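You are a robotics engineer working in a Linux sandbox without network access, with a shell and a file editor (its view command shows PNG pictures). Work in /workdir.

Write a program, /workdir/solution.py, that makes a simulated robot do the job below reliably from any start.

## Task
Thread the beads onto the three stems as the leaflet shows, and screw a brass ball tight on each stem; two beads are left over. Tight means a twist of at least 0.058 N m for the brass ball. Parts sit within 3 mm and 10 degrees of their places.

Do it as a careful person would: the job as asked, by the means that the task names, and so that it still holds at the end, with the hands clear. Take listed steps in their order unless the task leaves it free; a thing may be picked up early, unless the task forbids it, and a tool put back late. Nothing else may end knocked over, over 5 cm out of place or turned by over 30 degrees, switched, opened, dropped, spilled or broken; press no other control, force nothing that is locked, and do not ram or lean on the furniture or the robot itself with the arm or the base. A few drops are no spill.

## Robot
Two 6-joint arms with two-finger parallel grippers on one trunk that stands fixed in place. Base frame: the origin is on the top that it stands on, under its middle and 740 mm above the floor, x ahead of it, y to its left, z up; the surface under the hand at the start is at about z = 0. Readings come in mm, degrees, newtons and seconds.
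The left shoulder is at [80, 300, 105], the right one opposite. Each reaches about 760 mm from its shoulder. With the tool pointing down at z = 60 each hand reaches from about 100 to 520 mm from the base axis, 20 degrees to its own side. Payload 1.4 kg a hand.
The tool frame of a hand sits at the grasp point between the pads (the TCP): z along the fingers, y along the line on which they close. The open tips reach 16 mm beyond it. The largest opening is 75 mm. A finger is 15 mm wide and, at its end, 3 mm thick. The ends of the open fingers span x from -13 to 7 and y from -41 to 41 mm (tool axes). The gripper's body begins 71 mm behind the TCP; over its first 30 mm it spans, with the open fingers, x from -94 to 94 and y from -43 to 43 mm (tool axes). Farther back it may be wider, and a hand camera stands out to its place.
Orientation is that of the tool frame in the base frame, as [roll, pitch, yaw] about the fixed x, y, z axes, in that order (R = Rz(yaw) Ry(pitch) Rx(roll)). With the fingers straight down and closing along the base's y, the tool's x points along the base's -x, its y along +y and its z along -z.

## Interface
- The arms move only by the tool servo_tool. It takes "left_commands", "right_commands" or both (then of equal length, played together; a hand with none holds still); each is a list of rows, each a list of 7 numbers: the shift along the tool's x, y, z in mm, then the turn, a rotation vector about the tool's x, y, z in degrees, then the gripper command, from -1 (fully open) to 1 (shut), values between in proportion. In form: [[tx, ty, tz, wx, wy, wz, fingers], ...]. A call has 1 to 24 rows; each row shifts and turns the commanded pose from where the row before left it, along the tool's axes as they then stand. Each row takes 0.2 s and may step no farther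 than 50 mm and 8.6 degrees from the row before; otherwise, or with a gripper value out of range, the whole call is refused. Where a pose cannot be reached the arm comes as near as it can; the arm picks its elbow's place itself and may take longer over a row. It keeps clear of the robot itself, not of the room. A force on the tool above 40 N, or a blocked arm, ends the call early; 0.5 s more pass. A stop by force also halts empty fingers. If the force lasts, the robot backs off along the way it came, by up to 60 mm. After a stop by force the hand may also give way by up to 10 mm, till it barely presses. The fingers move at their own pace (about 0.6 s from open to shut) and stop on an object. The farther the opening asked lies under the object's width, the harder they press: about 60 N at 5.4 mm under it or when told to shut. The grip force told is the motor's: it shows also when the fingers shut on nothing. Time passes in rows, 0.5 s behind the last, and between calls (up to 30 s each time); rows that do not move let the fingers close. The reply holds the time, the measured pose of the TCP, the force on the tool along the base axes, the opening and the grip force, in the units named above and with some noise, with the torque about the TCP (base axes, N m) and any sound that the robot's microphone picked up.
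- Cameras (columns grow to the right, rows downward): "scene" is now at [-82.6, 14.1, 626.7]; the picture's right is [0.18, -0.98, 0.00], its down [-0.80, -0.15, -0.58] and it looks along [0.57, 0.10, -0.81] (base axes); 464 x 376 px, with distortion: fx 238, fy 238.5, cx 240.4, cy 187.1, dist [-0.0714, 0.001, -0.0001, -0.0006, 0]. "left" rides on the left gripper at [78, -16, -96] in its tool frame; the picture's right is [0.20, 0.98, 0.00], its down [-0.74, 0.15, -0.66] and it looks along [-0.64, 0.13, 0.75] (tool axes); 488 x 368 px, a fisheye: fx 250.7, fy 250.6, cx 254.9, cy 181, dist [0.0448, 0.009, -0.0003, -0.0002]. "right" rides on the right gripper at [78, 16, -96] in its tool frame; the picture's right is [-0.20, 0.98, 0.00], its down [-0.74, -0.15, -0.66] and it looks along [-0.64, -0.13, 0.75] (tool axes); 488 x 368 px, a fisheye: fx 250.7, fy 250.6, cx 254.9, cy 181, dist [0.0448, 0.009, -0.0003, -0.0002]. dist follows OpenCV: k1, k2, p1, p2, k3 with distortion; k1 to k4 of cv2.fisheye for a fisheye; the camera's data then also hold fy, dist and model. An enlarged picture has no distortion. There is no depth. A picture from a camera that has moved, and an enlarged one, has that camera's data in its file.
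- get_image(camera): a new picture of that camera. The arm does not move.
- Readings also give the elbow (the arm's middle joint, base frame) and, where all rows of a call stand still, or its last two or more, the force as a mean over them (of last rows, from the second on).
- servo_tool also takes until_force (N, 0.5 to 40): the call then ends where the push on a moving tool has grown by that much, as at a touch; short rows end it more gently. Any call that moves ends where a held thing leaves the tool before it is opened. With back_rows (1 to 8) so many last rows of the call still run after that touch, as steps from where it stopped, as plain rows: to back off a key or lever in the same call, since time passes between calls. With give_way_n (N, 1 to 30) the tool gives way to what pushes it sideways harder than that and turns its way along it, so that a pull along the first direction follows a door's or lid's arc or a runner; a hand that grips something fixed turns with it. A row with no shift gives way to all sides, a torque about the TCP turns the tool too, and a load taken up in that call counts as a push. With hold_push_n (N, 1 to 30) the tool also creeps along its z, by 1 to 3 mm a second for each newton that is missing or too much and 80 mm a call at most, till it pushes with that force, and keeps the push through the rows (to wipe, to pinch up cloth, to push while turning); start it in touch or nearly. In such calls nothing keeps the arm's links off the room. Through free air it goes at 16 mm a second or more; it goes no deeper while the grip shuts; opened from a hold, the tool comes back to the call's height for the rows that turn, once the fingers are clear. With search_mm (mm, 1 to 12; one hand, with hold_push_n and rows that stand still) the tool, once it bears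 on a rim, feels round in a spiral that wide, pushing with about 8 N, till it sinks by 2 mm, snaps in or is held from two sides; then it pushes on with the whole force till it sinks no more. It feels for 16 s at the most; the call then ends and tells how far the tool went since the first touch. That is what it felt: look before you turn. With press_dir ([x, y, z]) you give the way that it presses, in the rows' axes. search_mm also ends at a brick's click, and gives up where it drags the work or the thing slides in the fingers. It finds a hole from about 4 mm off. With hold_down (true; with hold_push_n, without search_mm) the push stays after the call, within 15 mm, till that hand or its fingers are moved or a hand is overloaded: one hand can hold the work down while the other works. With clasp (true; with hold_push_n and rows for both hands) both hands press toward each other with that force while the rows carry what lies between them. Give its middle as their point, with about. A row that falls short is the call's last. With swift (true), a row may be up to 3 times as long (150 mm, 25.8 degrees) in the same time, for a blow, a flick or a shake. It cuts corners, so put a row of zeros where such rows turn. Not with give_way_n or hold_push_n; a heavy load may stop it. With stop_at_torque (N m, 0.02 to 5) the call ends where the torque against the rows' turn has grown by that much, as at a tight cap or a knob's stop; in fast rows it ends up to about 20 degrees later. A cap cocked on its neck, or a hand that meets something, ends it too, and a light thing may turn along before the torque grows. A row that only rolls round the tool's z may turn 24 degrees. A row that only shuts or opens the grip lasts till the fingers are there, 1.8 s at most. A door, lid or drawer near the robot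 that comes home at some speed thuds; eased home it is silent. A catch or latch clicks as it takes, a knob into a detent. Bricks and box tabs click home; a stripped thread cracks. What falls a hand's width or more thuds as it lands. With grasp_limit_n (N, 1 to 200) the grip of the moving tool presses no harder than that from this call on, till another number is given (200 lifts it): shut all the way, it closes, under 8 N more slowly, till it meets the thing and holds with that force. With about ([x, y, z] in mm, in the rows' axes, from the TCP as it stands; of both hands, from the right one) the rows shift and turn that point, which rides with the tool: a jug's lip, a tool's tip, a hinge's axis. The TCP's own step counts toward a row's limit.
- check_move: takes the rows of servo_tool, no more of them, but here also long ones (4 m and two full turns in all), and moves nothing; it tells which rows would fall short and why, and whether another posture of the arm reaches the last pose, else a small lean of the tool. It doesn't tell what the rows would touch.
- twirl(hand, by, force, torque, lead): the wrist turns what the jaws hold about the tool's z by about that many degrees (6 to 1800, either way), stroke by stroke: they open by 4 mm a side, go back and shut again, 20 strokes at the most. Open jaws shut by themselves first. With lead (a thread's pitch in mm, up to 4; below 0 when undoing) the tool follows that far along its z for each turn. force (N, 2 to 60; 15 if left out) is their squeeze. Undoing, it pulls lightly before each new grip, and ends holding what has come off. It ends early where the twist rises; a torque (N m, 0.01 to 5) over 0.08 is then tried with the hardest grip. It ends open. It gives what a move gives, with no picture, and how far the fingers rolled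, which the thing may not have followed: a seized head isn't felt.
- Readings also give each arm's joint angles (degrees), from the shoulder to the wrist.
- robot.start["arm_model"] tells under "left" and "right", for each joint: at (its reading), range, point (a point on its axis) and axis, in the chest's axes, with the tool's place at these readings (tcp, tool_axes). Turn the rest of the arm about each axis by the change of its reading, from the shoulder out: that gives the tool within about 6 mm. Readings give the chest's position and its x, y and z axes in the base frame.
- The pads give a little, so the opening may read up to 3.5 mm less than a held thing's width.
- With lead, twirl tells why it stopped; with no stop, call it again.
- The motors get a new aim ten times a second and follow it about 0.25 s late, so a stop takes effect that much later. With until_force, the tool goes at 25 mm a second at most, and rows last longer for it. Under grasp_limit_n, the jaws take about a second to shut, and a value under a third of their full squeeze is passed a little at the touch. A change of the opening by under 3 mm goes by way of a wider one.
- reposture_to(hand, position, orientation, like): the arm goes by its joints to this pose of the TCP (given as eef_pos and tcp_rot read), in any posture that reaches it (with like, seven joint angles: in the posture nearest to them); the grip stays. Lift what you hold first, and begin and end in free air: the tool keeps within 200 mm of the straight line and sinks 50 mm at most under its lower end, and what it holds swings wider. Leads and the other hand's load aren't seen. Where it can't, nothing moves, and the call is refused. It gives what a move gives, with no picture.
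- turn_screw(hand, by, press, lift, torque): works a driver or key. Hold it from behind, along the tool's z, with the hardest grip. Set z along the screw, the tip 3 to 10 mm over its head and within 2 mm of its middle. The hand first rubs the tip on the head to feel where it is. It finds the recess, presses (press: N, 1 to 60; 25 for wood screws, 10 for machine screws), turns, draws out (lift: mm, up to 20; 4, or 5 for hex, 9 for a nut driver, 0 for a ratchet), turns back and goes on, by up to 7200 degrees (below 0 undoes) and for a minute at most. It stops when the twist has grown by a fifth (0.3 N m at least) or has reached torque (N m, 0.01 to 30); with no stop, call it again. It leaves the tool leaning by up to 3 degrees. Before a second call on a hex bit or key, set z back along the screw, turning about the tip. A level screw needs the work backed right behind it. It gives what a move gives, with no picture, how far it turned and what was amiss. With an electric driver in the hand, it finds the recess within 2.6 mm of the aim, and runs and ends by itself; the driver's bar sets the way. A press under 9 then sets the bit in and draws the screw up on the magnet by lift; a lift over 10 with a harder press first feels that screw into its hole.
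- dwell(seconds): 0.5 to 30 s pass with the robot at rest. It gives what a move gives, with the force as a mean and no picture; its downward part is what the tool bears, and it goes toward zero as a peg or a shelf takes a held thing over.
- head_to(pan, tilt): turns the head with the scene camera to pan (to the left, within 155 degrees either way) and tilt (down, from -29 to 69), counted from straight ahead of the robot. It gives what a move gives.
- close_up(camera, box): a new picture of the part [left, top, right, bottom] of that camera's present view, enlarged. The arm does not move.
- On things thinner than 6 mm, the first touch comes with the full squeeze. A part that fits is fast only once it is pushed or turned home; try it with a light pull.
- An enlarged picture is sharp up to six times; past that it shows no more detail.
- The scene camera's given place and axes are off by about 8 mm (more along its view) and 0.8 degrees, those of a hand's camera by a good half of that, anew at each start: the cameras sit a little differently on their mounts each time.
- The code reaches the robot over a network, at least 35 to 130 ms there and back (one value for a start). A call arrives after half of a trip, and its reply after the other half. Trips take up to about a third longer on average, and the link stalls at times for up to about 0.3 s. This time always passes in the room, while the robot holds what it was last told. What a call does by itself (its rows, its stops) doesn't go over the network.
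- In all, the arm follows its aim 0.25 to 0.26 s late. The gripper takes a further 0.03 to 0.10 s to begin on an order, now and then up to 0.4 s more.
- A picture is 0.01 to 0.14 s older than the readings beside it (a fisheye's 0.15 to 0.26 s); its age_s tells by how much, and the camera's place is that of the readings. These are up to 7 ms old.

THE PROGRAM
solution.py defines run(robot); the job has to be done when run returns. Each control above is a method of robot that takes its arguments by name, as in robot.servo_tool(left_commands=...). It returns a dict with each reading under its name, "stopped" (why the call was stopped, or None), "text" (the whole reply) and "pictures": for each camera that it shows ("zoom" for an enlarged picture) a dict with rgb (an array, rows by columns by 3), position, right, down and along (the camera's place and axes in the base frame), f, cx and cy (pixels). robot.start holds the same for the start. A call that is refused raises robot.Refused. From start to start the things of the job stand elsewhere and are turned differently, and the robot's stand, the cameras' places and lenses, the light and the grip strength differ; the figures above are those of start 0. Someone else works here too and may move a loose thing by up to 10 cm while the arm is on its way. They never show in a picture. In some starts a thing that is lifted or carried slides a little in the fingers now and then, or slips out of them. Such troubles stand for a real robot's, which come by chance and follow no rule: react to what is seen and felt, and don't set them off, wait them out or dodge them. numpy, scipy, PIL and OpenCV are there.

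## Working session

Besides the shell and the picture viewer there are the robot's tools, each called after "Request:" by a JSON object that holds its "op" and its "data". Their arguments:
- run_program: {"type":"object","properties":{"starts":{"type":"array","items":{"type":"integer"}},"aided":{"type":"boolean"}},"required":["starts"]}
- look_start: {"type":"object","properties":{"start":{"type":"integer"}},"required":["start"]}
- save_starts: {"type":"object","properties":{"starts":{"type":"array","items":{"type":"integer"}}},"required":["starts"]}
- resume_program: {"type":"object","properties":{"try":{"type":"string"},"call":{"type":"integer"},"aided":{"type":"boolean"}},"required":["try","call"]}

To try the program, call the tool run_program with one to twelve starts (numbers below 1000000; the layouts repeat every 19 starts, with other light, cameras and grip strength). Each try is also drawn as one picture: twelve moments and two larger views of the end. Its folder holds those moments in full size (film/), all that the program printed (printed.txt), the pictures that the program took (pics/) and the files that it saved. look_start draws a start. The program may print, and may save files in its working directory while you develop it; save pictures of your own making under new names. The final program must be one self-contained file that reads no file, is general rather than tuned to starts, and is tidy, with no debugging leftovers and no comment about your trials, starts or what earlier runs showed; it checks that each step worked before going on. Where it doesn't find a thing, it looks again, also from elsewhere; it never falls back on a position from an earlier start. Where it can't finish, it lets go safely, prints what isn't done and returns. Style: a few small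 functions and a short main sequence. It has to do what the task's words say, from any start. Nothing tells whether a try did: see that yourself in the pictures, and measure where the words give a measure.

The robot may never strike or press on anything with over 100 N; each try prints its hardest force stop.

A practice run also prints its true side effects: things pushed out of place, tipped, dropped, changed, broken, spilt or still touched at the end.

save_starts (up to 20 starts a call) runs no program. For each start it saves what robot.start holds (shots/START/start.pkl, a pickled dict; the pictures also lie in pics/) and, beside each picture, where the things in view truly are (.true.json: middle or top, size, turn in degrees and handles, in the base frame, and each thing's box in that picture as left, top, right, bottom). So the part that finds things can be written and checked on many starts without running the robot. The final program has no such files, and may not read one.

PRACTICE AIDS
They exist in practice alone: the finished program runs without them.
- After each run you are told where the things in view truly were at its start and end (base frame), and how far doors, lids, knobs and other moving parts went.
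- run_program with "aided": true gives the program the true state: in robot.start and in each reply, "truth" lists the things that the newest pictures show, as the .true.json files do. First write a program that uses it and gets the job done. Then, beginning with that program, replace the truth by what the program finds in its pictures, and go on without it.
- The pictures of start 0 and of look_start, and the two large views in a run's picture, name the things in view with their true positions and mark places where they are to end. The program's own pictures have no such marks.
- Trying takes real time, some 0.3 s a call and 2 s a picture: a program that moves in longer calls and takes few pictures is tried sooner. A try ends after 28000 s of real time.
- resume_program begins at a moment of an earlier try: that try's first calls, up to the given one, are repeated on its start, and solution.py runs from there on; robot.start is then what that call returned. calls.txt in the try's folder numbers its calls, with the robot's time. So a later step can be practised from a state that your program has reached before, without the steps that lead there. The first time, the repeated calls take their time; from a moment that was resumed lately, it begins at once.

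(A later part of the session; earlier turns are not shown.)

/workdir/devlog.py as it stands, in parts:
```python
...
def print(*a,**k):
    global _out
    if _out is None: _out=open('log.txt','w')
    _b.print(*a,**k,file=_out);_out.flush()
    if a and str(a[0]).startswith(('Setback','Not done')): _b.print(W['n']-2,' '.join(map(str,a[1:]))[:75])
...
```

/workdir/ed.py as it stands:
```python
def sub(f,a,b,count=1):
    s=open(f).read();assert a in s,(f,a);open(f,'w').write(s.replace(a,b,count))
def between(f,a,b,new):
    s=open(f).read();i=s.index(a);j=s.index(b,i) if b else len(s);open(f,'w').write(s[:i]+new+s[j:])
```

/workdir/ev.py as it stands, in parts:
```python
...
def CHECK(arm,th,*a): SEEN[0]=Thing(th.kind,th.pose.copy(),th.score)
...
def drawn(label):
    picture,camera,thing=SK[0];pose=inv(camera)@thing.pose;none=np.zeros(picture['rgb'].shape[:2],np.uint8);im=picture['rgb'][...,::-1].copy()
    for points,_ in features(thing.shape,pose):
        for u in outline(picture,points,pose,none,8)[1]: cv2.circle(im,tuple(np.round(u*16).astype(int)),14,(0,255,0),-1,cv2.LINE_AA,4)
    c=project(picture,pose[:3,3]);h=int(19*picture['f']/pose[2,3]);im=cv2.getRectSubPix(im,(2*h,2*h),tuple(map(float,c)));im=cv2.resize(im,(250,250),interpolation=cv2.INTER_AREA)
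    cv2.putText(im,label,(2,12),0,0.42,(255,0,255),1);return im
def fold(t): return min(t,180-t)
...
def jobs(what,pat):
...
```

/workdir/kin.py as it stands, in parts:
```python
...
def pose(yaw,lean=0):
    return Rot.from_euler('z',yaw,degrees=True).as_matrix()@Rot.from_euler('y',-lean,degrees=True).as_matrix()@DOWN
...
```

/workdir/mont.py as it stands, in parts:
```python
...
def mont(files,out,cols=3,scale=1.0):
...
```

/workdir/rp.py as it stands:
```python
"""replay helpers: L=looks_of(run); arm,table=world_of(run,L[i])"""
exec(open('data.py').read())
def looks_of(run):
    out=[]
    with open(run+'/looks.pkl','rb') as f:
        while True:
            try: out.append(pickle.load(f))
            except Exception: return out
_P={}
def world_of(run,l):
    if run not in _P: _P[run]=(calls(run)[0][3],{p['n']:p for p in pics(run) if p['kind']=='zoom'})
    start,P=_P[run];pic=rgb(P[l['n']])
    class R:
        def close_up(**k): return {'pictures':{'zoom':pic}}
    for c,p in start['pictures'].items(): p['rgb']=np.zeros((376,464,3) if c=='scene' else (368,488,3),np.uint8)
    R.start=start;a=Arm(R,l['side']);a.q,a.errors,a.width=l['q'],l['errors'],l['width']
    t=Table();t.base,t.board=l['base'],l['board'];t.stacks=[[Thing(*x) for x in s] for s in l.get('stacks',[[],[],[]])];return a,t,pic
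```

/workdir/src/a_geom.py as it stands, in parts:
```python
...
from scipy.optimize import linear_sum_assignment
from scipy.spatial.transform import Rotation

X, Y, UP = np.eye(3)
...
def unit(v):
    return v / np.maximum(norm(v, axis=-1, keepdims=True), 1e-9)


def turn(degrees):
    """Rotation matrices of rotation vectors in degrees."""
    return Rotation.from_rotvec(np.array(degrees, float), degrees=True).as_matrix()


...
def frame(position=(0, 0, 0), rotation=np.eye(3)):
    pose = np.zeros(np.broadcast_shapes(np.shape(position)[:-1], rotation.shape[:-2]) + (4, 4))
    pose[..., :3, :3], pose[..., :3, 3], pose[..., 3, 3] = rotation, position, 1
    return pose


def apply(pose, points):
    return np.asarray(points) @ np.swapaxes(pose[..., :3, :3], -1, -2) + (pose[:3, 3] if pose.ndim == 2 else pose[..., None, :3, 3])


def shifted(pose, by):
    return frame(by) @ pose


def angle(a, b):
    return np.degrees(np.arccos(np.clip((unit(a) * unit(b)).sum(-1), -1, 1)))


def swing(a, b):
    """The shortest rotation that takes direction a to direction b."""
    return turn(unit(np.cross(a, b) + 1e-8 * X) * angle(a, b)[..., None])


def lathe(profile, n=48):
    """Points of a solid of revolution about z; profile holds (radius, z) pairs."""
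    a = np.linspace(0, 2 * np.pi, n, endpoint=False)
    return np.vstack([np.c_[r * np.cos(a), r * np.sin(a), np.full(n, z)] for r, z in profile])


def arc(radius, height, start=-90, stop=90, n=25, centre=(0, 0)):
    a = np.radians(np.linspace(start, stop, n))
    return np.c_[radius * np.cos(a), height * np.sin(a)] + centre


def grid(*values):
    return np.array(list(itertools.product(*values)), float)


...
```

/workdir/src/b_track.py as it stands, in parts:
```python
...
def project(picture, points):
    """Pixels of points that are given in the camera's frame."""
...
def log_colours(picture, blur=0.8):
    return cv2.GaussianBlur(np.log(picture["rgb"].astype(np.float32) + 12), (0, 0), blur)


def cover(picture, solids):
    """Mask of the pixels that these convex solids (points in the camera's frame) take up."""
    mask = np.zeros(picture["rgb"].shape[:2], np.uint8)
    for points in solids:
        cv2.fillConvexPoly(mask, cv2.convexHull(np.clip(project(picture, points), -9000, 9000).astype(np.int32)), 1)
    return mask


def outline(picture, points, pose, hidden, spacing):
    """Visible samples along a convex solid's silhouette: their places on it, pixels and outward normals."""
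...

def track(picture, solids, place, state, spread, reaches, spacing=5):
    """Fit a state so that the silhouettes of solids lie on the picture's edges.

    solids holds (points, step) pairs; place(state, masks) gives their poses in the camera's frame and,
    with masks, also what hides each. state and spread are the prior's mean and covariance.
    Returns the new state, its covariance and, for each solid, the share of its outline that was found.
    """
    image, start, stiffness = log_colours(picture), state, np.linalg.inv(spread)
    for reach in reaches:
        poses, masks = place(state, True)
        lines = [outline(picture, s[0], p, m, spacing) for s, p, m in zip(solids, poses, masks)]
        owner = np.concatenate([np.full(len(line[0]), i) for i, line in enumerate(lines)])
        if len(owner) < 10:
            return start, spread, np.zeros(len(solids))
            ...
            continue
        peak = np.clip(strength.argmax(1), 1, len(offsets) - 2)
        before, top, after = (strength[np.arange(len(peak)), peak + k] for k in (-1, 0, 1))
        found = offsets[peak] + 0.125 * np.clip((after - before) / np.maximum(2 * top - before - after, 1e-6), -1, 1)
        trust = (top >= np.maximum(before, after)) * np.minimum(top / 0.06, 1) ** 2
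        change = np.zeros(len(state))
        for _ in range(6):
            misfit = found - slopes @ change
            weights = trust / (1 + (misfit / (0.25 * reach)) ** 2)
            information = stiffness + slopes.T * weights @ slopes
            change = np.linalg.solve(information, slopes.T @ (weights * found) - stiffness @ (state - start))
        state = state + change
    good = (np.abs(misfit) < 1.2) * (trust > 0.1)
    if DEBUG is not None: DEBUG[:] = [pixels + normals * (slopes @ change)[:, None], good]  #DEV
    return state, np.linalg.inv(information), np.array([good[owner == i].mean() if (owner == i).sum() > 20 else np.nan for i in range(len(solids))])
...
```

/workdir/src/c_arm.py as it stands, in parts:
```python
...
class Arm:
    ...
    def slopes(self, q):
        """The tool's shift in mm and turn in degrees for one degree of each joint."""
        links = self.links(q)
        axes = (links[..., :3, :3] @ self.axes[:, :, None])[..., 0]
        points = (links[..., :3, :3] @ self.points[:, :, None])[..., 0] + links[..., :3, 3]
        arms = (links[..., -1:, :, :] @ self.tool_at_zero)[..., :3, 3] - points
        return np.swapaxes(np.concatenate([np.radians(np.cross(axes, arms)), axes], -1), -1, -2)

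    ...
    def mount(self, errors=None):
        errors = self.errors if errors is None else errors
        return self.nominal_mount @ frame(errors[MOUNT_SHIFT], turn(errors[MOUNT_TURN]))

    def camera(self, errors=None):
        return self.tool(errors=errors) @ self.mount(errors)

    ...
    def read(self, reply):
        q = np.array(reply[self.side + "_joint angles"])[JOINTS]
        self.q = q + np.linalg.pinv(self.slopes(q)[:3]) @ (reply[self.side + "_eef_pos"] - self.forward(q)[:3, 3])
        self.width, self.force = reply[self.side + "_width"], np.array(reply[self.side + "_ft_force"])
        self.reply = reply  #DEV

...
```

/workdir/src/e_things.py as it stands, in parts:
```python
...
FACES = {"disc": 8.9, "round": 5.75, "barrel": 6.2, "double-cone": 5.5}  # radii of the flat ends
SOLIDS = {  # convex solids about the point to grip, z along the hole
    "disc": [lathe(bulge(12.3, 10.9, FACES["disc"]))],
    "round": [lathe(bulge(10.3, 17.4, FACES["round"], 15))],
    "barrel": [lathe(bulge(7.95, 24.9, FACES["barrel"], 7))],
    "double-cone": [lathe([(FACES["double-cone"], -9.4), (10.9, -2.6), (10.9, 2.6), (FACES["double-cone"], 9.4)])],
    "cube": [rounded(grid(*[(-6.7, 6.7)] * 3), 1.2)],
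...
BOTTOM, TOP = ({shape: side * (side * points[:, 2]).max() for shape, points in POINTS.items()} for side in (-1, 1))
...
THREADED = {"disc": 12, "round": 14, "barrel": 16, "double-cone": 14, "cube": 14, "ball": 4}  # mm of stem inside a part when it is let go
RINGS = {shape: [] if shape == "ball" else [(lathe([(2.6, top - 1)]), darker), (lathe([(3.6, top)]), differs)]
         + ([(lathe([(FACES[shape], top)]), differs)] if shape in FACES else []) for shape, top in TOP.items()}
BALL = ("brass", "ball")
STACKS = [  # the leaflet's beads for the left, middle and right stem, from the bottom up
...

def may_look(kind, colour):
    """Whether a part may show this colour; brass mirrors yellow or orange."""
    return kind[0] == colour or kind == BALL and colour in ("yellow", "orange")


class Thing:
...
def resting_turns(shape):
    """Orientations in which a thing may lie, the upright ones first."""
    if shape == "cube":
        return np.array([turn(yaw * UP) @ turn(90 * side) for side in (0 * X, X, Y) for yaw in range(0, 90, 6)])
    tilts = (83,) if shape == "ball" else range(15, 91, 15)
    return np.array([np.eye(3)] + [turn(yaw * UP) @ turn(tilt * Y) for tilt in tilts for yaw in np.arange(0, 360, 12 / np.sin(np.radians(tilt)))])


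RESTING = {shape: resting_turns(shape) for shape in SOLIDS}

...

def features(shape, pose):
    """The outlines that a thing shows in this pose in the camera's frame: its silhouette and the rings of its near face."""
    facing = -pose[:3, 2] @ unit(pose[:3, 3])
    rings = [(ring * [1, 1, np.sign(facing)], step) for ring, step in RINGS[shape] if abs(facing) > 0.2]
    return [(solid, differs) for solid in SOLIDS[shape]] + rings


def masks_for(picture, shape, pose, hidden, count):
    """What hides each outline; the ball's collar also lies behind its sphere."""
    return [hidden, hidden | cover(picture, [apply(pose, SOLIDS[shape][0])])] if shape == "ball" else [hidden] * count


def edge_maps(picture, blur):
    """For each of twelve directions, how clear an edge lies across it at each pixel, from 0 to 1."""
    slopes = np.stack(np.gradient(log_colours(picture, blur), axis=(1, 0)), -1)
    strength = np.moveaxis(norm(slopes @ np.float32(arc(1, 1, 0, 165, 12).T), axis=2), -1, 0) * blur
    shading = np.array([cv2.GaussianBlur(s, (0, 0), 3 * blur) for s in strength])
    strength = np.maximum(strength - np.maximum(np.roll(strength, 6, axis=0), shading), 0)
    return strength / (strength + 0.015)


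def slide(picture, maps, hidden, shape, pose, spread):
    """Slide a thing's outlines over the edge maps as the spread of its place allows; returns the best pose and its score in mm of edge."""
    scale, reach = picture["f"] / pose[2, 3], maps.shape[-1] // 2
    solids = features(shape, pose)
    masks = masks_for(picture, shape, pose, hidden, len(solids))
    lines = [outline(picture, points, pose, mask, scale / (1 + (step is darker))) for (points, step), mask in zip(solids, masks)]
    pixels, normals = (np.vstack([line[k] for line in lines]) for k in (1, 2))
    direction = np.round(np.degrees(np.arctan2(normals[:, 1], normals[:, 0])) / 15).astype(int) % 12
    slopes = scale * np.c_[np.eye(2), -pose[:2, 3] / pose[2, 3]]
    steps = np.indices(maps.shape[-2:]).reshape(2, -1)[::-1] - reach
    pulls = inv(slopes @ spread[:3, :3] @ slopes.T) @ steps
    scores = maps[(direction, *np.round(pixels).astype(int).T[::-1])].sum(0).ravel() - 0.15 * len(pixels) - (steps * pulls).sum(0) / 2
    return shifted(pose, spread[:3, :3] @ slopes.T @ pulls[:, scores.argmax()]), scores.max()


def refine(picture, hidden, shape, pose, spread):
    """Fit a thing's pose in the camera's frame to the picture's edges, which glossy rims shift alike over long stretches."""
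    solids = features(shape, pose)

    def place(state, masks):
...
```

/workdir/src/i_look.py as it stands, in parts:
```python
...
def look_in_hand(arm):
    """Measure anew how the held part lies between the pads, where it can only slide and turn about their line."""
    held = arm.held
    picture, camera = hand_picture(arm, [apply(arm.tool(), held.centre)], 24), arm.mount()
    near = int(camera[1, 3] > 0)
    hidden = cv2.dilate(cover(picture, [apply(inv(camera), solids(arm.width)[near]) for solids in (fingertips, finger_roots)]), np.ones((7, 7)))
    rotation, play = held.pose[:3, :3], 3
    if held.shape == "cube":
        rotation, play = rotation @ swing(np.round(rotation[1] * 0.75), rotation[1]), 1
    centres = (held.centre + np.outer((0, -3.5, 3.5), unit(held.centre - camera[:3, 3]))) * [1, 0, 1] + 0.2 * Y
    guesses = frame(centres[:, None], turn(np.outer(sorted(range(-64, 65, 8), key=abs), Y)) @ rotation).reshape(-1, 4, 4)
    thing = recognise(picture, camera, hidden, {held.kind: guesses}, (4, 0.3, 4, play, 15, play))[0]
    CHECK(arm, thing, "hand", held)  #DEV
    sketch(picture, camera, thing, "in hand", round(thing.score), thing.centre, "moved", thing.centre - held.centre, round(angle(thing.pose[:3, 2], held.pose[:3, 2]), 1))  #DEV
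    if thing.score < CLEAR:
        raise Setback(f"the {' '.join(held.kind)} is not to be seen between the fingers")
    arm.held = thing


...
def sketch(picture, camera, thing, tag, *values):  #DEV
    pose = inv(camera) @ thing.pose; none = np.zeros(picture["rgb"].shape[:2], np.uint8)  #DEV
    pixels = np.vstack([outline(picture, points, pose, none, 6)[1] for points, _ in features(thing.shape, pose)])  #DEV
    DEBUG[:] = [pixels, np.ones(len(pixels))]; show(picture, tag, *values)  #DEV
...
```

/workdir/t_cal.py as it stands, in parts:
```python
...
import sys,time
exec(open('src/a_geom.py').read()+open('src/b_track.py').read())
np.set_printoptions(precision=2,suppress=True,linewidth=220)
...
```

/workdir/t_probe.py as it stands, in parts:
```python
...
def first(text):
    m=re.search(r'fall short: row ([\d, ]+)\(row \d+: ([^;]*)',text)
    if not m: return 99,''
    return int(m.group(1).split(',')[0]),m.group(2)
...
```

View /workdir/v/a.png

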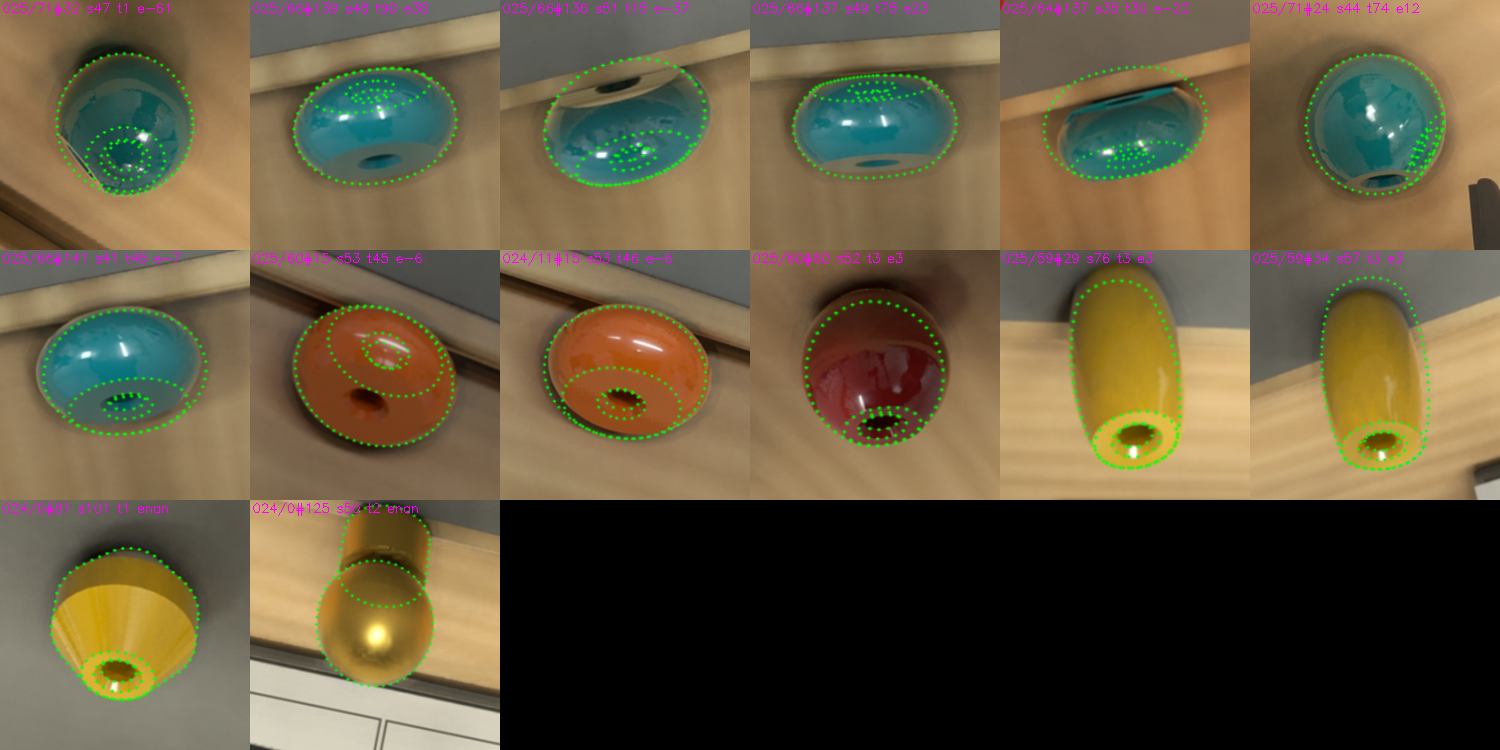

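```bash
cd /workdir && export OMP_NUM_THREADS=1 OPENBLAS_NUM_THREADS=1; cat > t_stat.py <<'E'
exec(open('ev.py').read().split("if __name__")[0])
import collections
def raw(picture,blur):
    L=log_colours(picture,blur);slopes=np.stack(np.gradient(L,axis=(1,0)),-1)
    s=np.moveaxis(norm(slopes@np.float32(arc(1,1,0,165,12).T),axis=2),-1,0)*blur
    sh=np.array([cv2.GaussianBlur(x,(0,0),3*blur) for x in s]);u=np.maximum(s-np.maximum(np.roll(s,6,axis=0),sh),0)
    d=np.moveaxis(slopes.mean(2)@np.float32(arc(1,1,0,345,24).T),-1,0)*blur
    return u,d,L
def one(job):
    run,l,r=job;a,t,pic=world_of(run,l);cam=a.mount() if l['what']=='hand' else a.camera();pose=inv(cam)@r['pose'];shape=r['kind'][1]
    scale=pic['f']/pose[2,3];u,d,L=raw(pic,max(.7,.2*scale));none=np.zeros(pic['rgb'].shape[:2],np.uint8);top=TOP[shape]
    facing=-pose[:3,2]@unit(pose[:3,3]);sg=np.sign(facing);out=[];rng=np.random.default_rng(0)
    F={'sil':SOLIDS[shape][0]}
    if shape!='ball':
        F.update(hole=lathe([(2.6,sg*(top-1))]),chamfer=lathe([(3.6,sg*top)]))
        F['face']=lathe([(FACES[shape],sg*top)]) if shape in FACES else grid((-6.7,6.7),(-6.7,6.7),[sg*top])
    c=project(pic,pose[:3,3])
    for name,pts in F.items():
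        _,px,n=outline(pic,pts,pose,none,scale/2)
        hc=project(pic,apply(pose,[0,0,sg*top]));far=n@unit(hc-c)>0
        for fake in (0,1,1,1):
            p=px+(fake*(rng.uniform(1.3,3)*scale*unit(rng.normal(size=2)) if name=='sil' else (c-hc)*rng.uniform(.4,1.6)+rng.normal(size=2)*2*scale))
            p=np.clip(np.round(p).astype(int),0,np.array(none.shape[::-1])-1);k=np.round(np.degrees(np.arctan2(n[:,1],n[:,0]))/15).astype(int)
            for f in (0,1): out.append(((l['what'],name,f if name!='sil' else 0,abs(facing)>0.55,fake),u[k%12,p[:,1],p[:,0]][far==f],d[k%24,p[:,1],p[:,0]][far==f]))
    return out
J=[]
for what in ('hand','look'):
    R={r['tag']:r for r in pickle.load(open(f'ev_{what}0.pkl','rb'))}
    for run,Ls in jobs(what,'024,025'):
        l=Ls[0];r=R[f"{run[5:8]}/{run[14:]}#{l['shown']}"]
        if abs(r['dtilt'])<3 and abs(r['depth'])<3: J.append((run,l,r))
from multiprocessing import Pool
cv2.setNumThreads(1);D=collections.defaultdict(lambda:[[],[]])
for o in Pool(2).map(one,J):
    for k,u,d in o: D[k][0]+=list(u);D[k][1]+=list(d)
bu=[-1,1e-6,.004,.008,.015,.03,.06,9];bd=[-9,-.03,-.01,0,.01,.02,.04,.08,9]
print(bu,bd)
for k in sorted(D):
    if k[-1] or len(D[k][0])<100: continue
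    f=k[:-1]+(1,);h=lambda v,b:(np.histogram(v,b)[0]+1)/len(v)
    print(k[:-1],len(D[k][0]),'p',h(D[k][0],bu).round(2),'LLR',np.log(h(D[k][0],bu)/h(D[f][0],bu)).round(1),'| dark',*([h(D[k][1],bd).round(2),np.log(h(D[k][1],bd)/h(D[f][1],bd)).round(1)] if k[1] in('hole','chamfer') else []))
E
python3 t_stat.py | sed 's/  */ /g; s/np.True_/T/; s/np.False_/F/'
```

```text
[-1, 1e-06, 0.004, 0.008, 0.015, 0.03, 0.06, 9] [-9, -0.03, -0.01, 0, 0.01, 0.02, 0.04, 0.08, 9]
('hand', 'chamfer', 0, F) 2061 p [0.12 0.01 0.01 0.01 0.02 0.04 0.8 ] LLR [-1.8 -2.5 -1.5 -0.8 -0.4 -0. 2.6] | dark [0.02 0.01 0.01 0.01 0.01 0.03 0.06 0.85] [-2.2 -2.6 -3.4 -3.1 -1.8 -0.5 0.5 3.9]
('hand', 'chamfer', 1, F) 2060 p [0.11 0. 0. 0.01 0.02 0.03 0.83] LLR [-1.9 -2.9 -1.9 -1.2 -0.8 -0.1 2.5] | dark [0. 0.01 0.01 0.01 0.02 0.03 0.05 0.87] [-3.7 -2.7 -3.6 -2.5 -1.1 -0.7 0.1 3.4]
('hand', 'face', 0, F) 3932 p [0.19 0.01 0.01 0.01 0.03 0.04 0.71] LLR [-1.4 -1.7 -1.1 -0.7 -0.1 0.2 2.6] | dark
('hand', 'face', 1, F) 3888 p [0.17 0.01 0.01 0.02 0.06 0.13 0.59] LLR [-1.5 -1.2 -0.4 -0.1 0.7 1.5 2.1] | dark
('hand', 'hole', 0, F) 1487 p [0.76 0.01 0. 0.01 0.01 0.02 0.18] LLR [-0. -1.7 -1.8 -1.3 -0.8 -0.2 1.1] | dark [0.13 0.05 0.05 0.08 0.07 0.15 0.16 0.32] [ 0.1 -0.7 -1. -1.2 -0.7 0.4 0.8 1.6]
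('hand', 'hole', 1, F) 1487 p [0.5 0.02 0.01 0.04 0.07 0.11 0.25] LLR [-0.5 -0.5 -0.7 0.6 1.1 1.4 1.3] | dark [0.11 0.05 0.03 0.03 0.04 0.09 0.24 0.43] [-0.7 -1.7 -2.2 -1.4 -0. 0.7 1.6 2.4]
('hand', 'sil', 0, F) 17196 p [0.28 0.02 0.02 0.03 0.06 0.13 0.46] LLR [-0.9 -0.9 -0.3 0.1 0.6 1. 1.5] | dark
('hand', 'sil', 0, T) 285 p [0.28 0.03 0.01 0.04 0.06 0.15 0.47] LLR [-1.1 -0.6 -1. 0.8 0.9 1.3 2.1] | dark
('look', 'chamfer', 0, F) 362 p [0.06 0.02 0.02 0.05 0.05 0.09 0.73] LLR [-2.4 -2.2 -0.6 0.6 1.1 1.8 3.3] | dark [0.01 0. 0.01 0.01 0.01 0.02 0.19 0.77] [-2.3 -4. -4.1 -2.9 -1.5 -0. 2.4 3.9]
('look', 'chamfer', 0, T) 4855 p [0.02 0. 0. 0.01 0.02 0.03 0.91] LLR [-3.4 -3. -2.5 -1.4 -0.8 0.1 2.8] | dark [0. 0. 0. 0. 0.01 0.02 0.05 0.92] [-2.9 -4.2 -4.7 -4.5 -2.4 -1. 0.1 3.1]
('look', 'chamfer', 1, F) 360 p [0.13 0.01 0.03 0.06 0.11 0.23 0.45] LLR [-1.7 -2.5 -0.3 1. 1.8 2.5 3. ] | dark [0.36 0.04 0.02 0.04 0.03 0.08 0.25 0.21] [ 2. -0.4 -2.1 -2.6 -1.1 0.6 2. 2.8]
('look', 'chamfer', 1, T) 4913 p [0.22 0.03 0.04 0.06 0.13 0.2 0.32] LLR [-1.2 -0.5 0.4 0.9 1.3 1.7 1.4] | dark [0.14 0.08 0.03 0.05 0.07 0.16 0.25 0.23] [ 0.3 0. -1.8 -1.9 -0.2 0.6 1.2 1.1]
('look', 'face', 0, F) 716 p [0.29 0.02 0.02 0.03 0.1 0.22 0.33] LLR [-0.9 -1.8 -0.7 -0. 1.6 2.1 2.7] | dark
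('look', 'face', 0, T) 9728 p [0.22 0.04 0.04 0.06 0.12 0.18 0.35] LLR [-1.1 -0.5 0.1 0.4 0.7 1. 1.6] | dark
('look', 'face', 1, F) 710 p [0.12 0.01 0.01 0.02 0.04 0.1 0.72] LLR [-1.8 -2.1 -1.9 -0.8 -0.2 0.8 3.1] | dark
('look', 'face', 1, T) 9630 p [0.12 0.02 0.03 0.06 0.13 0.17 0.48] LLR [-1.8 -1. -0.2 0.5 1. 1.4 1.9] | dark
('look', 'hole', 0, F) 259 p [0.68 0.02 0.01 0.03 0.03 0.04 0.22] LLR [-0.1 -1.9 -1.2 -0.2 -0.4 0.9 1.9] | dark [0. 0.01 0.03 0.05 0.13 0.26 0.14 0.4 ] [-3.5 -3. -2.6 -1.4 1.2 1.9 1.5 2.6]
('look', 'hole', 0, T) 3530 p [0.06 0. 0.01 0.01 0.02 0.04 0.87] LLR [-2.6 -2.7 -1.3 -1.6 -0.7 0.2 2.7] | dark [0.18 0.01 0.01 0.01 0. 0.01 0.02 0.77] [ 1. -2.5 -3.9 -3.9 -2.7 -2. -0.8 2. ]
('look', 'hole', 1, F) 265 p [0.25 0.02 0.03 0.03 0.06 0.05 0.58] LLR [-1.1 -1.6 -0.4 0. 0.2 0.3 3.2] | dark [0.23 0.11 0.04 0.01 0.01 0.02 0.02 0.6 ] [ 0.8 0.2 -1.9 -3.4 -2.5 -1.3 -1.1 5.5]
('look', 'hole', 1, T) 3475 p [0.08 0.01 0. 0.01 0.03 0.08 0.8 ] LLR [-2.1 -1.9 -1.7 -1.2 -0.4 0.5 1.8] | dark [0.25 0.03 0.01 0.02 0.01 0.04 0.04 0.61] [ 0.5 -1.2 -2.6 -2.4 -2. -1.1 -0.8 1.8]
('look', 'sil', 0, F) 3160 p [0.06 0.01 0.01 0.02 0.05 0.16 0.69] LLR [-2.5 -2. -1.4 -0.6 0.1 1.4 3.1] | dark
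('look', 'sil', 0, T) 33607 p [0.08 0.01 0.01 0.02 0.07 0.14 0.66] LLR [-2.2 -1.5 -1.2 -0.7 0.4 1.1 2.2] | dark
```

```bash
cd /workdir && export OMP_NUM_THREADS=1 OPENBLAS_NUM_THREADS=1; cat ed.py; python3 - <<'E'
from ed import *
f='src/e_things.py'
s=open(f).read()
a=s.index('RINGS = {');b=s.index('BALL = (')
s=s[:a]+s[b:]
s=s.replace('''def may_look(''','''def flats(shape):
    """The outlines on a part's flat faces, each with its face's normal and the least cosine at which that must face the eye."""
    top = -BOTTOM[shape]
    rings = [(lathe([(3.6, top)]), 0.15), (lathe([(2.6, top - 1)]), 0.55)]
    if shape == "ball":
        return [(lathe([(radius, -top)]), -UP, 0.2) for radius in (6.8, 2)]
    if shape != "cube":
        rings = [(lathe([(FACES[shape], top)]), 0.12)] + rings
    sides = turn(90 * np.array([0 * X, 2 * X, X, -X, Y, -Y]))
    squares = [(grid((-6.7, 6.7), (-6.7, 6.7), [top]) @ side.T, side[:, 2], 0.2) for side in sides if shape == "cube"]
    return squares + [(ring @ side.T, side[:, 2], least) for side in sides[:2] for ring, least in rings]


FLATS = {shape: flats(shape) for shape in SOLIDS}


def may_look(''')
a=s.index('def features(')
s=s[:a]+'''def features(shape, pose):
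    """The outlines that a thing shows in this pose in the camera's frame, its silhouette first."""
    eye = inv(pose)[:3, 3]
    return SOLIDS[shape] + [points for points, normal, least in FLATS[shape] if unit(eye - points.mean(0)) @ normal > least]


def masks_for(picture, shape, pose, hidden, count):
    """What hides each outline; the ball's collar also lies behind its sphere."""
    masks = [hidden] * count
    if shape == "ball" and count == 2:
        masks[1] = hidden | cover(picture, [apply(pose, SOLIDS[shape][0])])
    return masks


def edge_maps(picture, blur):
    """For each of twelve directions, how well each pixel fits an edge across it: below 0 where there is none."""
    slopes = np.stack(np.gradient(log_colours(picture, blur), axis=(1, 0)), -1)
    strength = np.moveaxis(norm(slopes @ np.float32(arc(1, 1, 0, 165, 12).T), axis=2), -1, 0) * blur
    shading = np.array([cv2.GaussianBlur(s, (0, 0), 3 * blur) for s in strength])
    strength = np.maximum(strength - np.maximum(np.roll(strength, 6, axis=0), shading), 0)
    return GAIN * strength / (strength + HALF) - MISS


GAIN, HALF, MISS = 1.25, 0.025, 0.35


def edge_samples(picture, hidden, shape, pose):
    """Directions, rows and columns in the edge maps along a thing's outlines; a line that two outlines share counts once."""
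    scale, outlines, kept = picture["f"] / pose[2, 3], features(shape, pose), np.empty((0, 4))
    for points, mask in zip(outlines, masks_for(picture, shape, pose, hidden, len(outlines))):
        line = np.hstack(outline(picture, points, pose, mask, scale / (1 + (np.ptp(points, axis=0).max() < 8)))[1:])
        kept = np.vstack([kept, line[(cdist(line[:, :2], kept[:, :2]) > 0.6 * scale).all(1)]])
    columns, rows = np.round(kept[:, :2]).astype(int).T
    return np.round(np.degrees(np.arctan2(kept[:, 3], kept[:, 2])) / 15).astype(int) % 12, rows, columns


def slide(picture, windows, steps, hidden, shape, pose, spread):
    """Slide a thing's outlines over the edge maps as the spread of its place allows; returns the best score and pose."""
    slopes = picture["f"] / pose[2, 3] * np.c_[np.eye(2), -pose[:2, 3] / pose[2, 3]]
    pulls = inv(slopes @ spread[:3, :3] @ slopes.T) @ steps
    scores = windows[edge_samples(picture, hidden, shape, pose)].sum(0).ravel() - (steps * pulls).sum(0) / 2
    return scores.max(), shifted(pose, spread[:3, :3] @ slopes.T @ pulls[:, scores.argmax()])


def refine(picture, hidden, shape, pose, spread, reaches):
    """Fit a thing's pose in the camera's frame to the picture's edges, which glossy rims shift alike over long stretches."""
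    solids = [(points, differs) for points in features(shape, pose)]

    def place(state, masks):
        now = frame(pose[:3, 3] + state[:3], turn(state[3:]) @ pose[:3, :3])
        return ([now] * len(solids), masks_for(picture, shape, now, hidden, len(solids))) if masks else [now] * len(solids)
    return place(track(picture, solids, place, np.zeros(6), spread, reaches, spacing=4, alike=50)[0], False)[0]


def recognise(picture, camera, hidden, guesses, sigmas, faith=4):
    """What the thing in a picture may be, likeliest first, with its score in mm of outline found.

    guesses holds for each kind the poses that it may roughly have; the first one's tilt is expected, and gains faith.
    sigmas tells how far it may lie from the best of them, in mm along and in degrees about each axis.
    """
    axes = np.kron(np.eye(2), camera[:3, :3].T)
    spread = axes * np.square(sigmas) @ axes.T
    scale = picture["f"] / (inv(camera) @ next(iter(guesses.values()))[0])[2, 3]
    reach, stride, maps = int(6 * scale), int(0.3 * scale) + 1, edge_maps(picture, max(0.7, 0.2 * scale))
    wide = np.pad([cv2.dilate(m, np.ones((int(WIDE * scale) | 1,) * 2)) for m in maps], [(0, 0), (reach, reach), (reach, reach)])
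    windows = np.lib.stride_tricks.sliding_window_view(wide, (2 * reach + 1,) * 2, axis=(1, 2))[..., ::stride, ::stride]
    steps = np.indices(windows.shape[-2:]).reshape(2, -1)[::-1] * stride - reach
    things = []
    for kind, poses in guesses.items():
        tried = [slide(picture, windows, steps, hidden, kind[1], pose, spread) for pose in inv(camera) @ poses]
        fits = [refine(picture, hidden, kind[1], tried[0][1], spread, (4, 3, 2))]
        fits += [refine(picture, hidden, kind[1], pose, spread, (max(1.3 * scale, 4), 3, 2)) for _, pose in sorted(tried, key=lambda t: -t[0])[:6]]
        scores = np.array([maps[edge_samples(picture, hidden, kind[1], pose)].sum() for pose in fits])
        scores += faith * np.exp(-(1 - ((camera @ fits)[:, :3, 2] @ poses[0, :3, 2]) ** 2) / 0.1 ** 2)
        things.append(Thing(kind, camera @ fits[scores.argmax()], scores.max()))
    return sorted(things, key=lambda thing: -thing.score)


WIDE = 1.1
'''
open(f,'w').write(s)
sub('src/a_geom.py','from scipy.spatial.transform','from scipy.spatial.distance import cdist\nfrom scipy.spatial.transform')
sub('src/b_track.py','reaches, spacing=5):','reaches, spacing=5, alike=1):')
sub('src/b_track.py',"state and spread are the prior's mean and covariance.\n","state and spread are the prior's mean and covariance,\n    and alike is the number of samples that err together.\n")
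sub('src/b_track.py','weights = trust / (1 +','weights = trust / alike / (1 +')
sub('src/i_look.py','for points, _ in features(','for points in features(')
sub('ev.py','for points,_ in features(','for points in features(')
between('src/i_look.py','    rotation, play = held.pose[:3, :3], 3','    CHECK(arm, thing, "hand"','''    rotation, play = held.pose[:3, :3], 3
    if held.shape == "cube":
        rotation, play = rotation @ swing(np.round(rotation[1] * 0.75), rotation[1]), 1
    turns = turn(np.outer(sorted(range(-176, 180, 8), key=abs), Y)) @ rotation
    if held.shape != "cube":
        turns = np.vstack([turns, [t for t in np.vstack([ANY_TURN, ANY_TURN @ turn(180 * X)][:1 + (held.shape == "ball")]) if abs(t[1, 2]) < ASKEW.get(held.shape, 0.3)]])
    guesses = frame(held.centre * [1, 0, 1] + 0.2 * Y, turns)
    thing = recognise(picture, camera, hidden, {held.kind: guesses}, (4, 0.3, 4, play, 15, play), 8)[0]
''')
sub('src/e_things.py','RESTING = {shape','ANY_TURN = resting_turns("round")\nASKEW = {"round": 1, "ball": 1}\nRESTING = {shape')
E
sed -n '/def look_in_hand/,/^def on_stem/p' src/i_look.py; time python3 ev.py hand
```

```text
def sub(f,a,b,count=1):
    s=open(f).read();assert a in s,(f,a);open(f,'w').write(s.replace(a,b,count))
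def between(f,a,b,new):
    s=open(f).read();i=s.index(a);j=s.index(b,i) if b else len(s);open(f,'w').write(s[:i]+new+s[j:])
def look_in_hand(arm):
    """Measure anew how the held part lies between the pads, where it can only slide and turn about their line."""
    held = arm.held
    picture, camera = hand_picture(arm, [apply(arm.tool(), held.centre)], 24), arm.mount()
    near = int(camera[1, 3] > 0)
    hidden = cv2.dilate(cover(picture, [apply(inv(camera), solids(arm.width)[near]) for solids in (fingertips, finger_roots)]), np.ones((7, 7)))
    rotation, play = held.pose[:3, :3], 3
    if held.shape == "cube":
        rotation, play = rotation @ swing(np.round(rotation[1] * 0.75), rotation[1]), 1
    turns = turn(np.outer(sorted(range(-176, 180, 8), key=abs), Y)) @ rotation
    if held.shape != "cube":
        turns = np.vstack([turns, [t for t in np.vstack([ANY_TURN, ANY_TURN @ turn(180 * X)][:1 + (held.shape == "ball")]) if abs(t[1, 2]) < ASKEW.get(held.shape, 0.3)]])
    guesses = frame(held.centre * [1, 0, 1] + 0.2 * Y, turns)
    thing = recognise(picture, camera, hidden, {held.kind: guesses}, (4, 0.3, 4, play, 15, play), 8)[0]
    CHECK(arm, thing, "hand", held)  #DEV
    sketch(picture, camera, thing, "in hand", round(thing.score), thing.centre, "moved", thing.centre - held.centre, round(angle(thing.pose[:3, 2], held.pose[:3, 2]), 1))  #DEV
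    if thing.score < CLEAR:
        raise Setback(f"the {' '.join(held.kind)} is not to be seen between the fingers")
    arm.held = thing


def on_stem(arm, table, kind, place):
546 looks; s each 0.66
disc          83 depth 0.5 sd 1.5 tilt>4: 1 >8: 1 score [ 3. 51. 79. 91.] other kind 0
round        160 depth 0.6 sd 1.3 tilt>4: 12 >8: 12 score [-3. 35. 58. 80.] other kind 0
barrel       105 depth 0.2 sd 0.9 tilt>4: 0 >8: 0 score [15. 42. 52. 73.] other kind 0
double-cone   57 depth 0.2 sd 0.8 tilt>4: 0 >8: 0 score [48. 55. 62. 75.] other kind 0
cube         119 depth 0.2 sd 1.4 tilt>4: 7 >8: 1 score [12. 26. 36. 63.] other kind 0
ball          15 depth 0.2 sd 1.0 tilt>4: 0 >8: 0 score [42. 42. 47. 52.] other kind 0
20 bad
real	3m9.427s
user	5m53.854s
sys	0m13.176s
```

View /workdir/v/a.png

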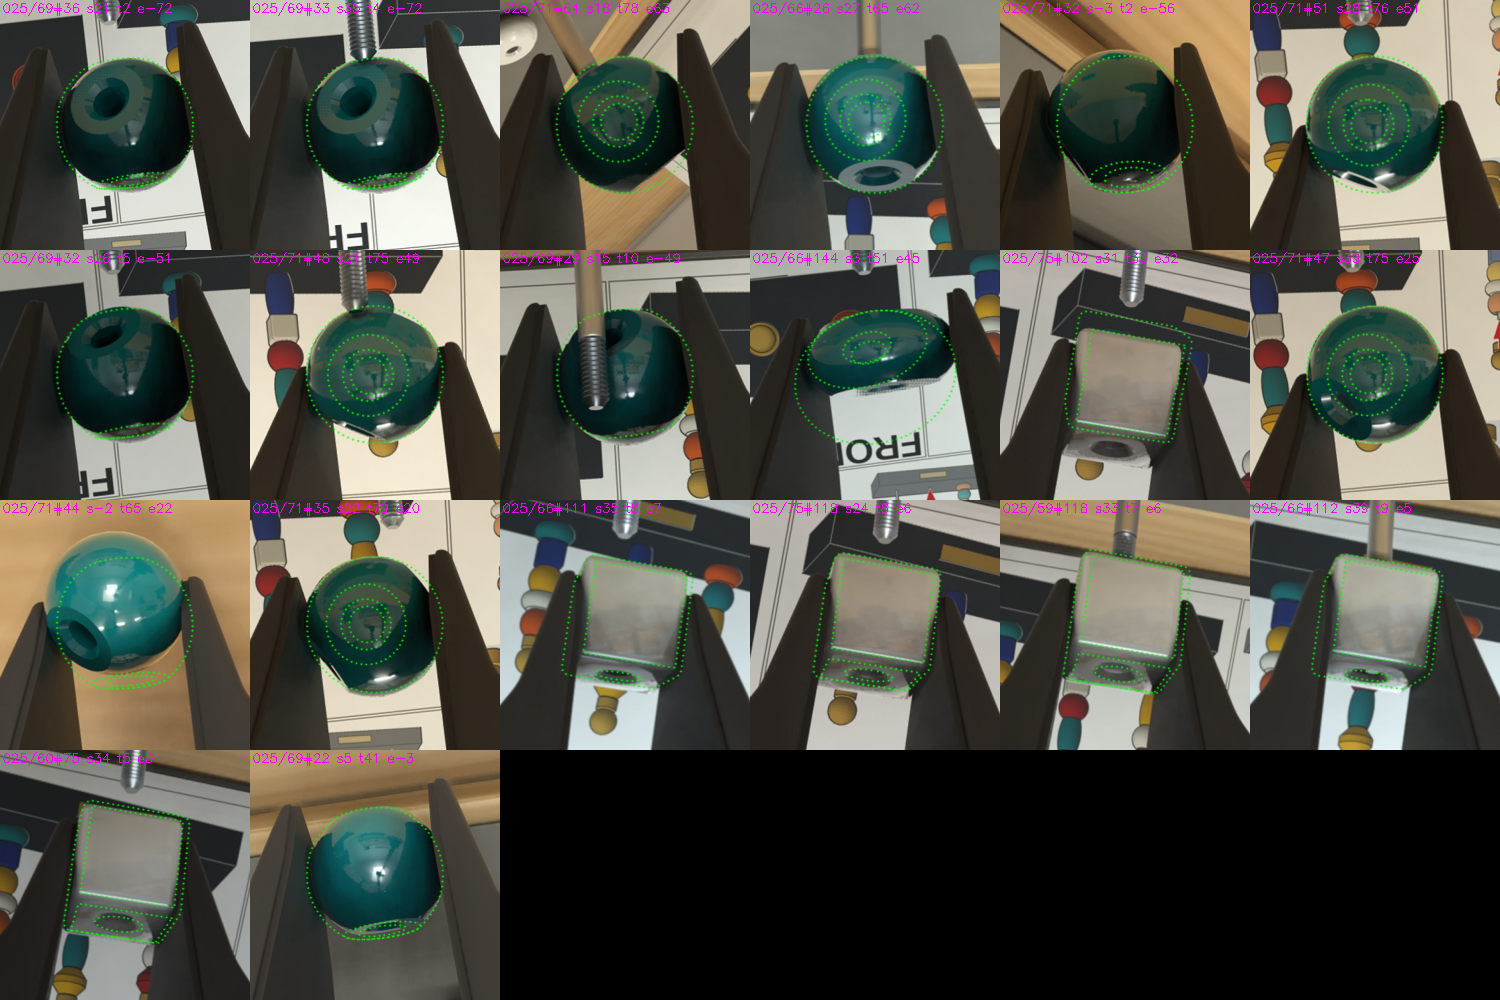

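```bash
cd /workdir && export OMP_NUM_THREADS=1 OPENBLAS_NUM_THREADS=1; python3 - <<'E'
from ed import *
f='src/e_things.py'
between(f,'def slide(','def refine(','''def slider(picture, maps, hidden, spread, reach, stride):
    """A function that slides a thing's outlines over edge maps as the spread of its place allows, and gives the best score and pose."""
    maps = np.pad(maps, [(0, 0), (reach, reach), (reach, reach)], constant_values=-MISS)
    windows = np.lib.stride_tricks.sliding_window_view(maps, (2 * reach + 1,) * 2, axis=(1, 2))[..., ::stride, ::stride]
    steps = np.indices(windows.shape[-2:]).reshape(2, -1)[::-1] * stride - reach

    def slide(shape, pose):
        slopes = picture["f"] / pose[2, 3] * np.c_[np.eye(2), -pose[:2, 3] / pose[2, 3]]
        pulls = inv(slopes @ spread[:3, :3] @ slopes.T) @ steps
        scores = windows[edge_samples(picture, hidden, shape, pose)].sum(0).ravel() - (steps * pulls).sum(0) / 2
        return scores.max(), shifted(pose, spread[:3, :3] @ slopes.T @ pulls[:, scores.argmax()])
    return slide


''')
between(f,'    reach, stride, maps = ','        scores = np.array([maps','''    maps = edge_maps(picture, max(0.7, 0.2 * scale))
    wide = [cv2.dilate(m, np.ones((int(WIDE * scale) | 1,) * 2)) for m in maps]
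    wide = np.array([m - CLUT * np.maximum(cv2.blur(m, (int(6 * scale),) * 2), 0) for m in wide])
    exactly, roughly = (slider(picture, m, hidden, spread, int(7 * scale), stride) for m, stride in ((maps, 1), (wide, int(0.3 * scale) + 1)))
    things = []
    for kind, poses in guesses.items():
        shape, local = kind[1], inv(camera) @ poses
        likely = sorted((roughly(shape, pose) for pose in local), key=lambda tried: -tried[0])[:6]
        fits = [refine(picture, hidden, shape, pose, spread, (max(1.3 * scale, 4), 3, 2)) for _, pose in likely]
        fits += [refine(picture, hidden, shape, exactly(shape, exactly(shape, local[0])[1])[1], spread * np.repeat([1, firm], 3), (4, 3, 2)) for firm in (1, 0.003)]
''')
sub(f,'WIDE = 1.1','WIDE, CLUT = 1.1, 1.5')
between('src/i_look.py','    rotation, play = held.pose[:3, :3], 3','    CHECK(arm, thing, "hand"','''    rotation, play = held.pose[:3, :3], ASKEW[held.shape]
    if held.shape == "cube":
        rotation = rotation @ swing(np.round(rotation[1] * 0.75), rotation[1])
    turns = turn(np.outer(sorted(range(-176, 180, 8), key=abs), Y)) @ rotation
    if held.shape != "cube":
        others = np.vstack([ANY_TURN, ANY_TURN @ turn(180 * X)][:1 + (held.shape == "ball")])
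        turns = np.vstack([turns, others[np.abs(others[:, 1, 2]) < play / 12]])
    guesses = frame(held.centre * [1, 0, 1] + 0.2 * Y, turns)
    thing = recognise(picture, camera, hidden, {held.kind: guesses}, (4, 0.3, 4, play, 15, play), 12)[0]
''')
sub(f,'ASKEW = {"round": 1, "ball": 1}','ASKEW = {"round": 15, "ball": 15, "disc": 6, "double-cone": 4, "barrel": 3, "cube": 1}')
E
time python3 ev.py hand 024,025 "l['kind'][1] in ('round','disc','cube') and (run[-2:] in ('69','71','66') or l['kind']==('white','cube'))"
```

```text
133 looks; s each 0.65
disc          11 depth 0.0 sd 1.0 tilt>4: 0 >8: 0 score [28. 35. 83. 89.] other kind 0
round         33 depth 0.7 sd 1.5 tilt>4: 12 >8: 12 score [11. 28. 48. 81.] other kind 0
cube          89 depth 0.2 sd 1.4 tilt>4: 4 >8: 2 score [17. 30. 36. 51.] other kind 0
16 bad
real	0m49.157s
user	1m25.114s
sys	0m5.311s
```

View /workdir/v/a.png

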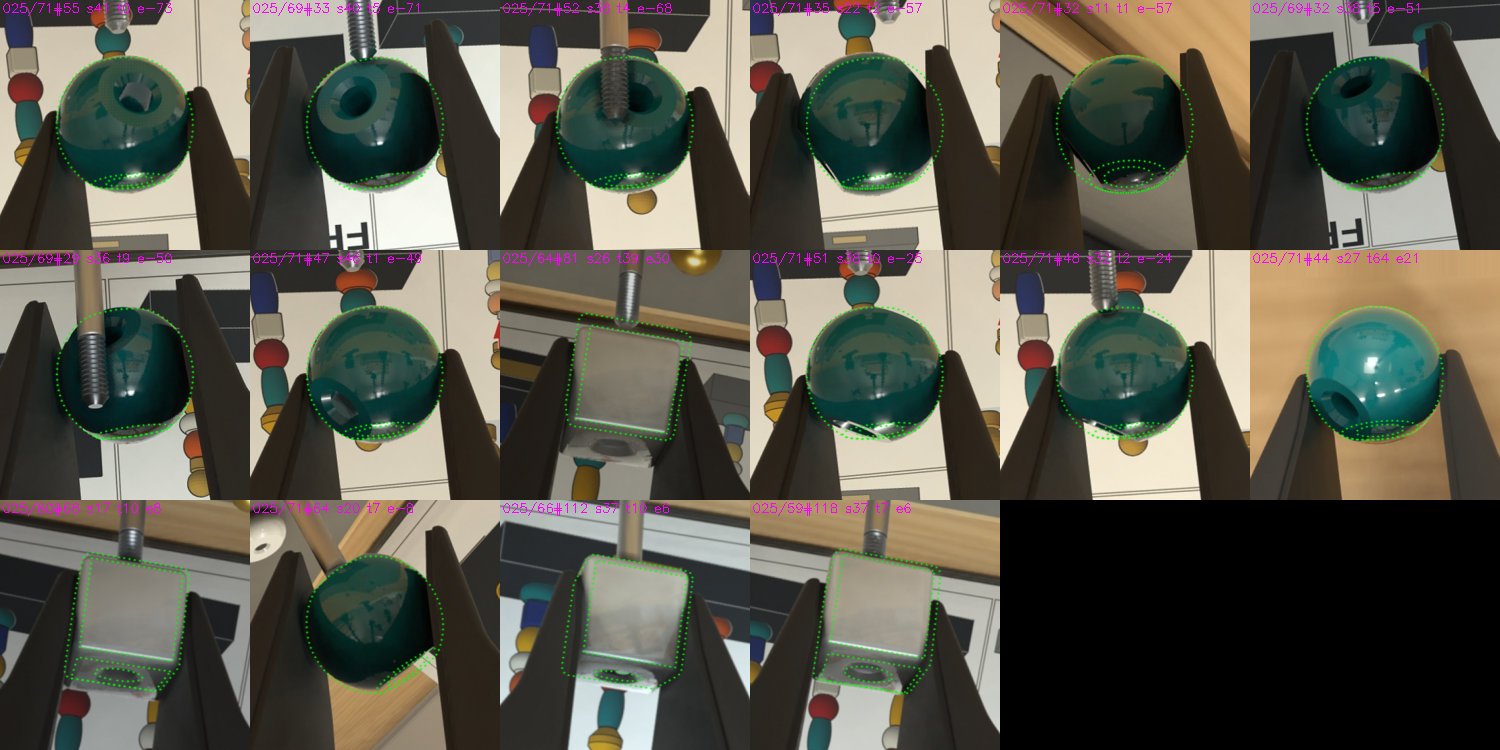

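```bash
cd /workdir && export OMP_NUM_THREADS=1 OPENBLAS_NUM_THREADS=1; cat > t_dbg.py <<'E'
exec(open('ev.py').read().split("if __name__")[0])
ims=[]
for run,shown in (('69',33),('71',55),('69',32),('71',44),('71',47),('71',51)):
    run='runs/025_start'+run;l=[l for l in looks_of(run) if l['shown']==shown][0];a,t,pic=world_of(run,l);cam=a.mount()
    pose=inv(cam)@l['pose'];scale=pic['f']/pose[2,3];maps=edge_maps(pic,.2*scale);none=np.zeros(maps.shape[1:],np.uint8)
    axes=np.kron(np.eye(2),cam[:3,:3].T);spread=axes*np.square((4,.3,4,15,15,15))@axes.T
    sl=slider(pic,maps,none,spread,int(3*scale),1)
    T=[turn(y*UP)@turn(t*Y) for t in range(2,91,4) for y in np.arange(0,360,4/np.sin(np.radians(t)))]
    R=sorted([sl('round',frame(pose[:3,3],r)) for r in T],key=lambda r:-r[0])
    best=refine(pic,none,'round',R[0][1],spread,(4,3,2));s=maps[edge_samples(pic,none,'round',best)].sum()
    wide=[cv2.dilate(m,np.ones((int(WIDE*scale)|1,)*2)) for m in maps];wide=np.array([m-CLUT*np.maximum(cv2.blur(m,(int(6*scale),)*2),0) for m in wide])
    ro=slider(pic,wide,none,spread,int(7*scale),int(.3*scale)+1)
    C=sorted([ro('round',inv(cam)@frame(l['pose'][:3,3],r)) for r in ANY_TURN],key=lambda r:-r[0])
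    print(run,shown,'dense',round(R[0][0]),'refined',round(s),'coarse',[(round(c[0]),round(fold(angle(c[1][:3,2],best[:3,2])))) for c in C[:12]])
    SK[0]=(pic,cam,Thing(l['kind'],cam@best));ims.append(drawn(str(shown)))
    v=np.uint8(np.clip(maps.max(0)+MISS,0,1.25)*200);ims.append(cv2.resize(cv2.cvtColor(cv2.getRectSubPix(v,(int(38*scale),)*2,tuple(map(float,project(pic,best[:3,3])))),cv2.COLOR_GRAY2BGR),(250,250)))
mont(ims,'v/a.png',6)
E
python3 t_dbg.py
```

```text
runs/025_start69 33 dense 73 refined 69 coarse [(17, 76), (17, 80), (16, 60), (15, 7), (15, 81), (14, 85), (14, 87), (14, 62), (13, 79), (13, 77), (13, 65), (13, 72)]
runs/025_start71 55 dense 69 refined 68 coarse [(23, 89), (19, 83), (18, 39), (18, 79), (18, 69), (17, 70), (17, 70), (17, 35), (17, 35), (16, 69), (16, 22), (16, 22)]
runs/025_start69 32 dense 51 refined 44 coarse [(19, 59), (17, 85), (17, 74), (16, 64), (15, 46), (15, 60), (15, 70), (15, 70), (15, 57), (15, 69), (15, 81), (14, 58)]
runs/025_start71 44 dense 0 refined 0 coarse [(0, 41), (0, 56), (0, 54), (0, 45), (0, 33), (0, 26), (0, 32), (0, 43), (0, 53), (0, 71), (0, 70), (0, 67)]
runs/025_start71 47 dense 60 refined 61 coarse [(13, 78), (12, 37), (12, 63), (11, 9), (10, 72), (10, 63), (10, 63), (10, 41), (10, 85), (10, 85), (10, 55), (10, 55)]
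runs/025_start71 51 dense 33 refined 36 coarse [(18, 62), (17, 70), (17, 2), (17, 45), (17, 45), (16, 70), (16, 70), (16, 13), (16, 29), (16, 59), (16, 59), (16, 24)]
```

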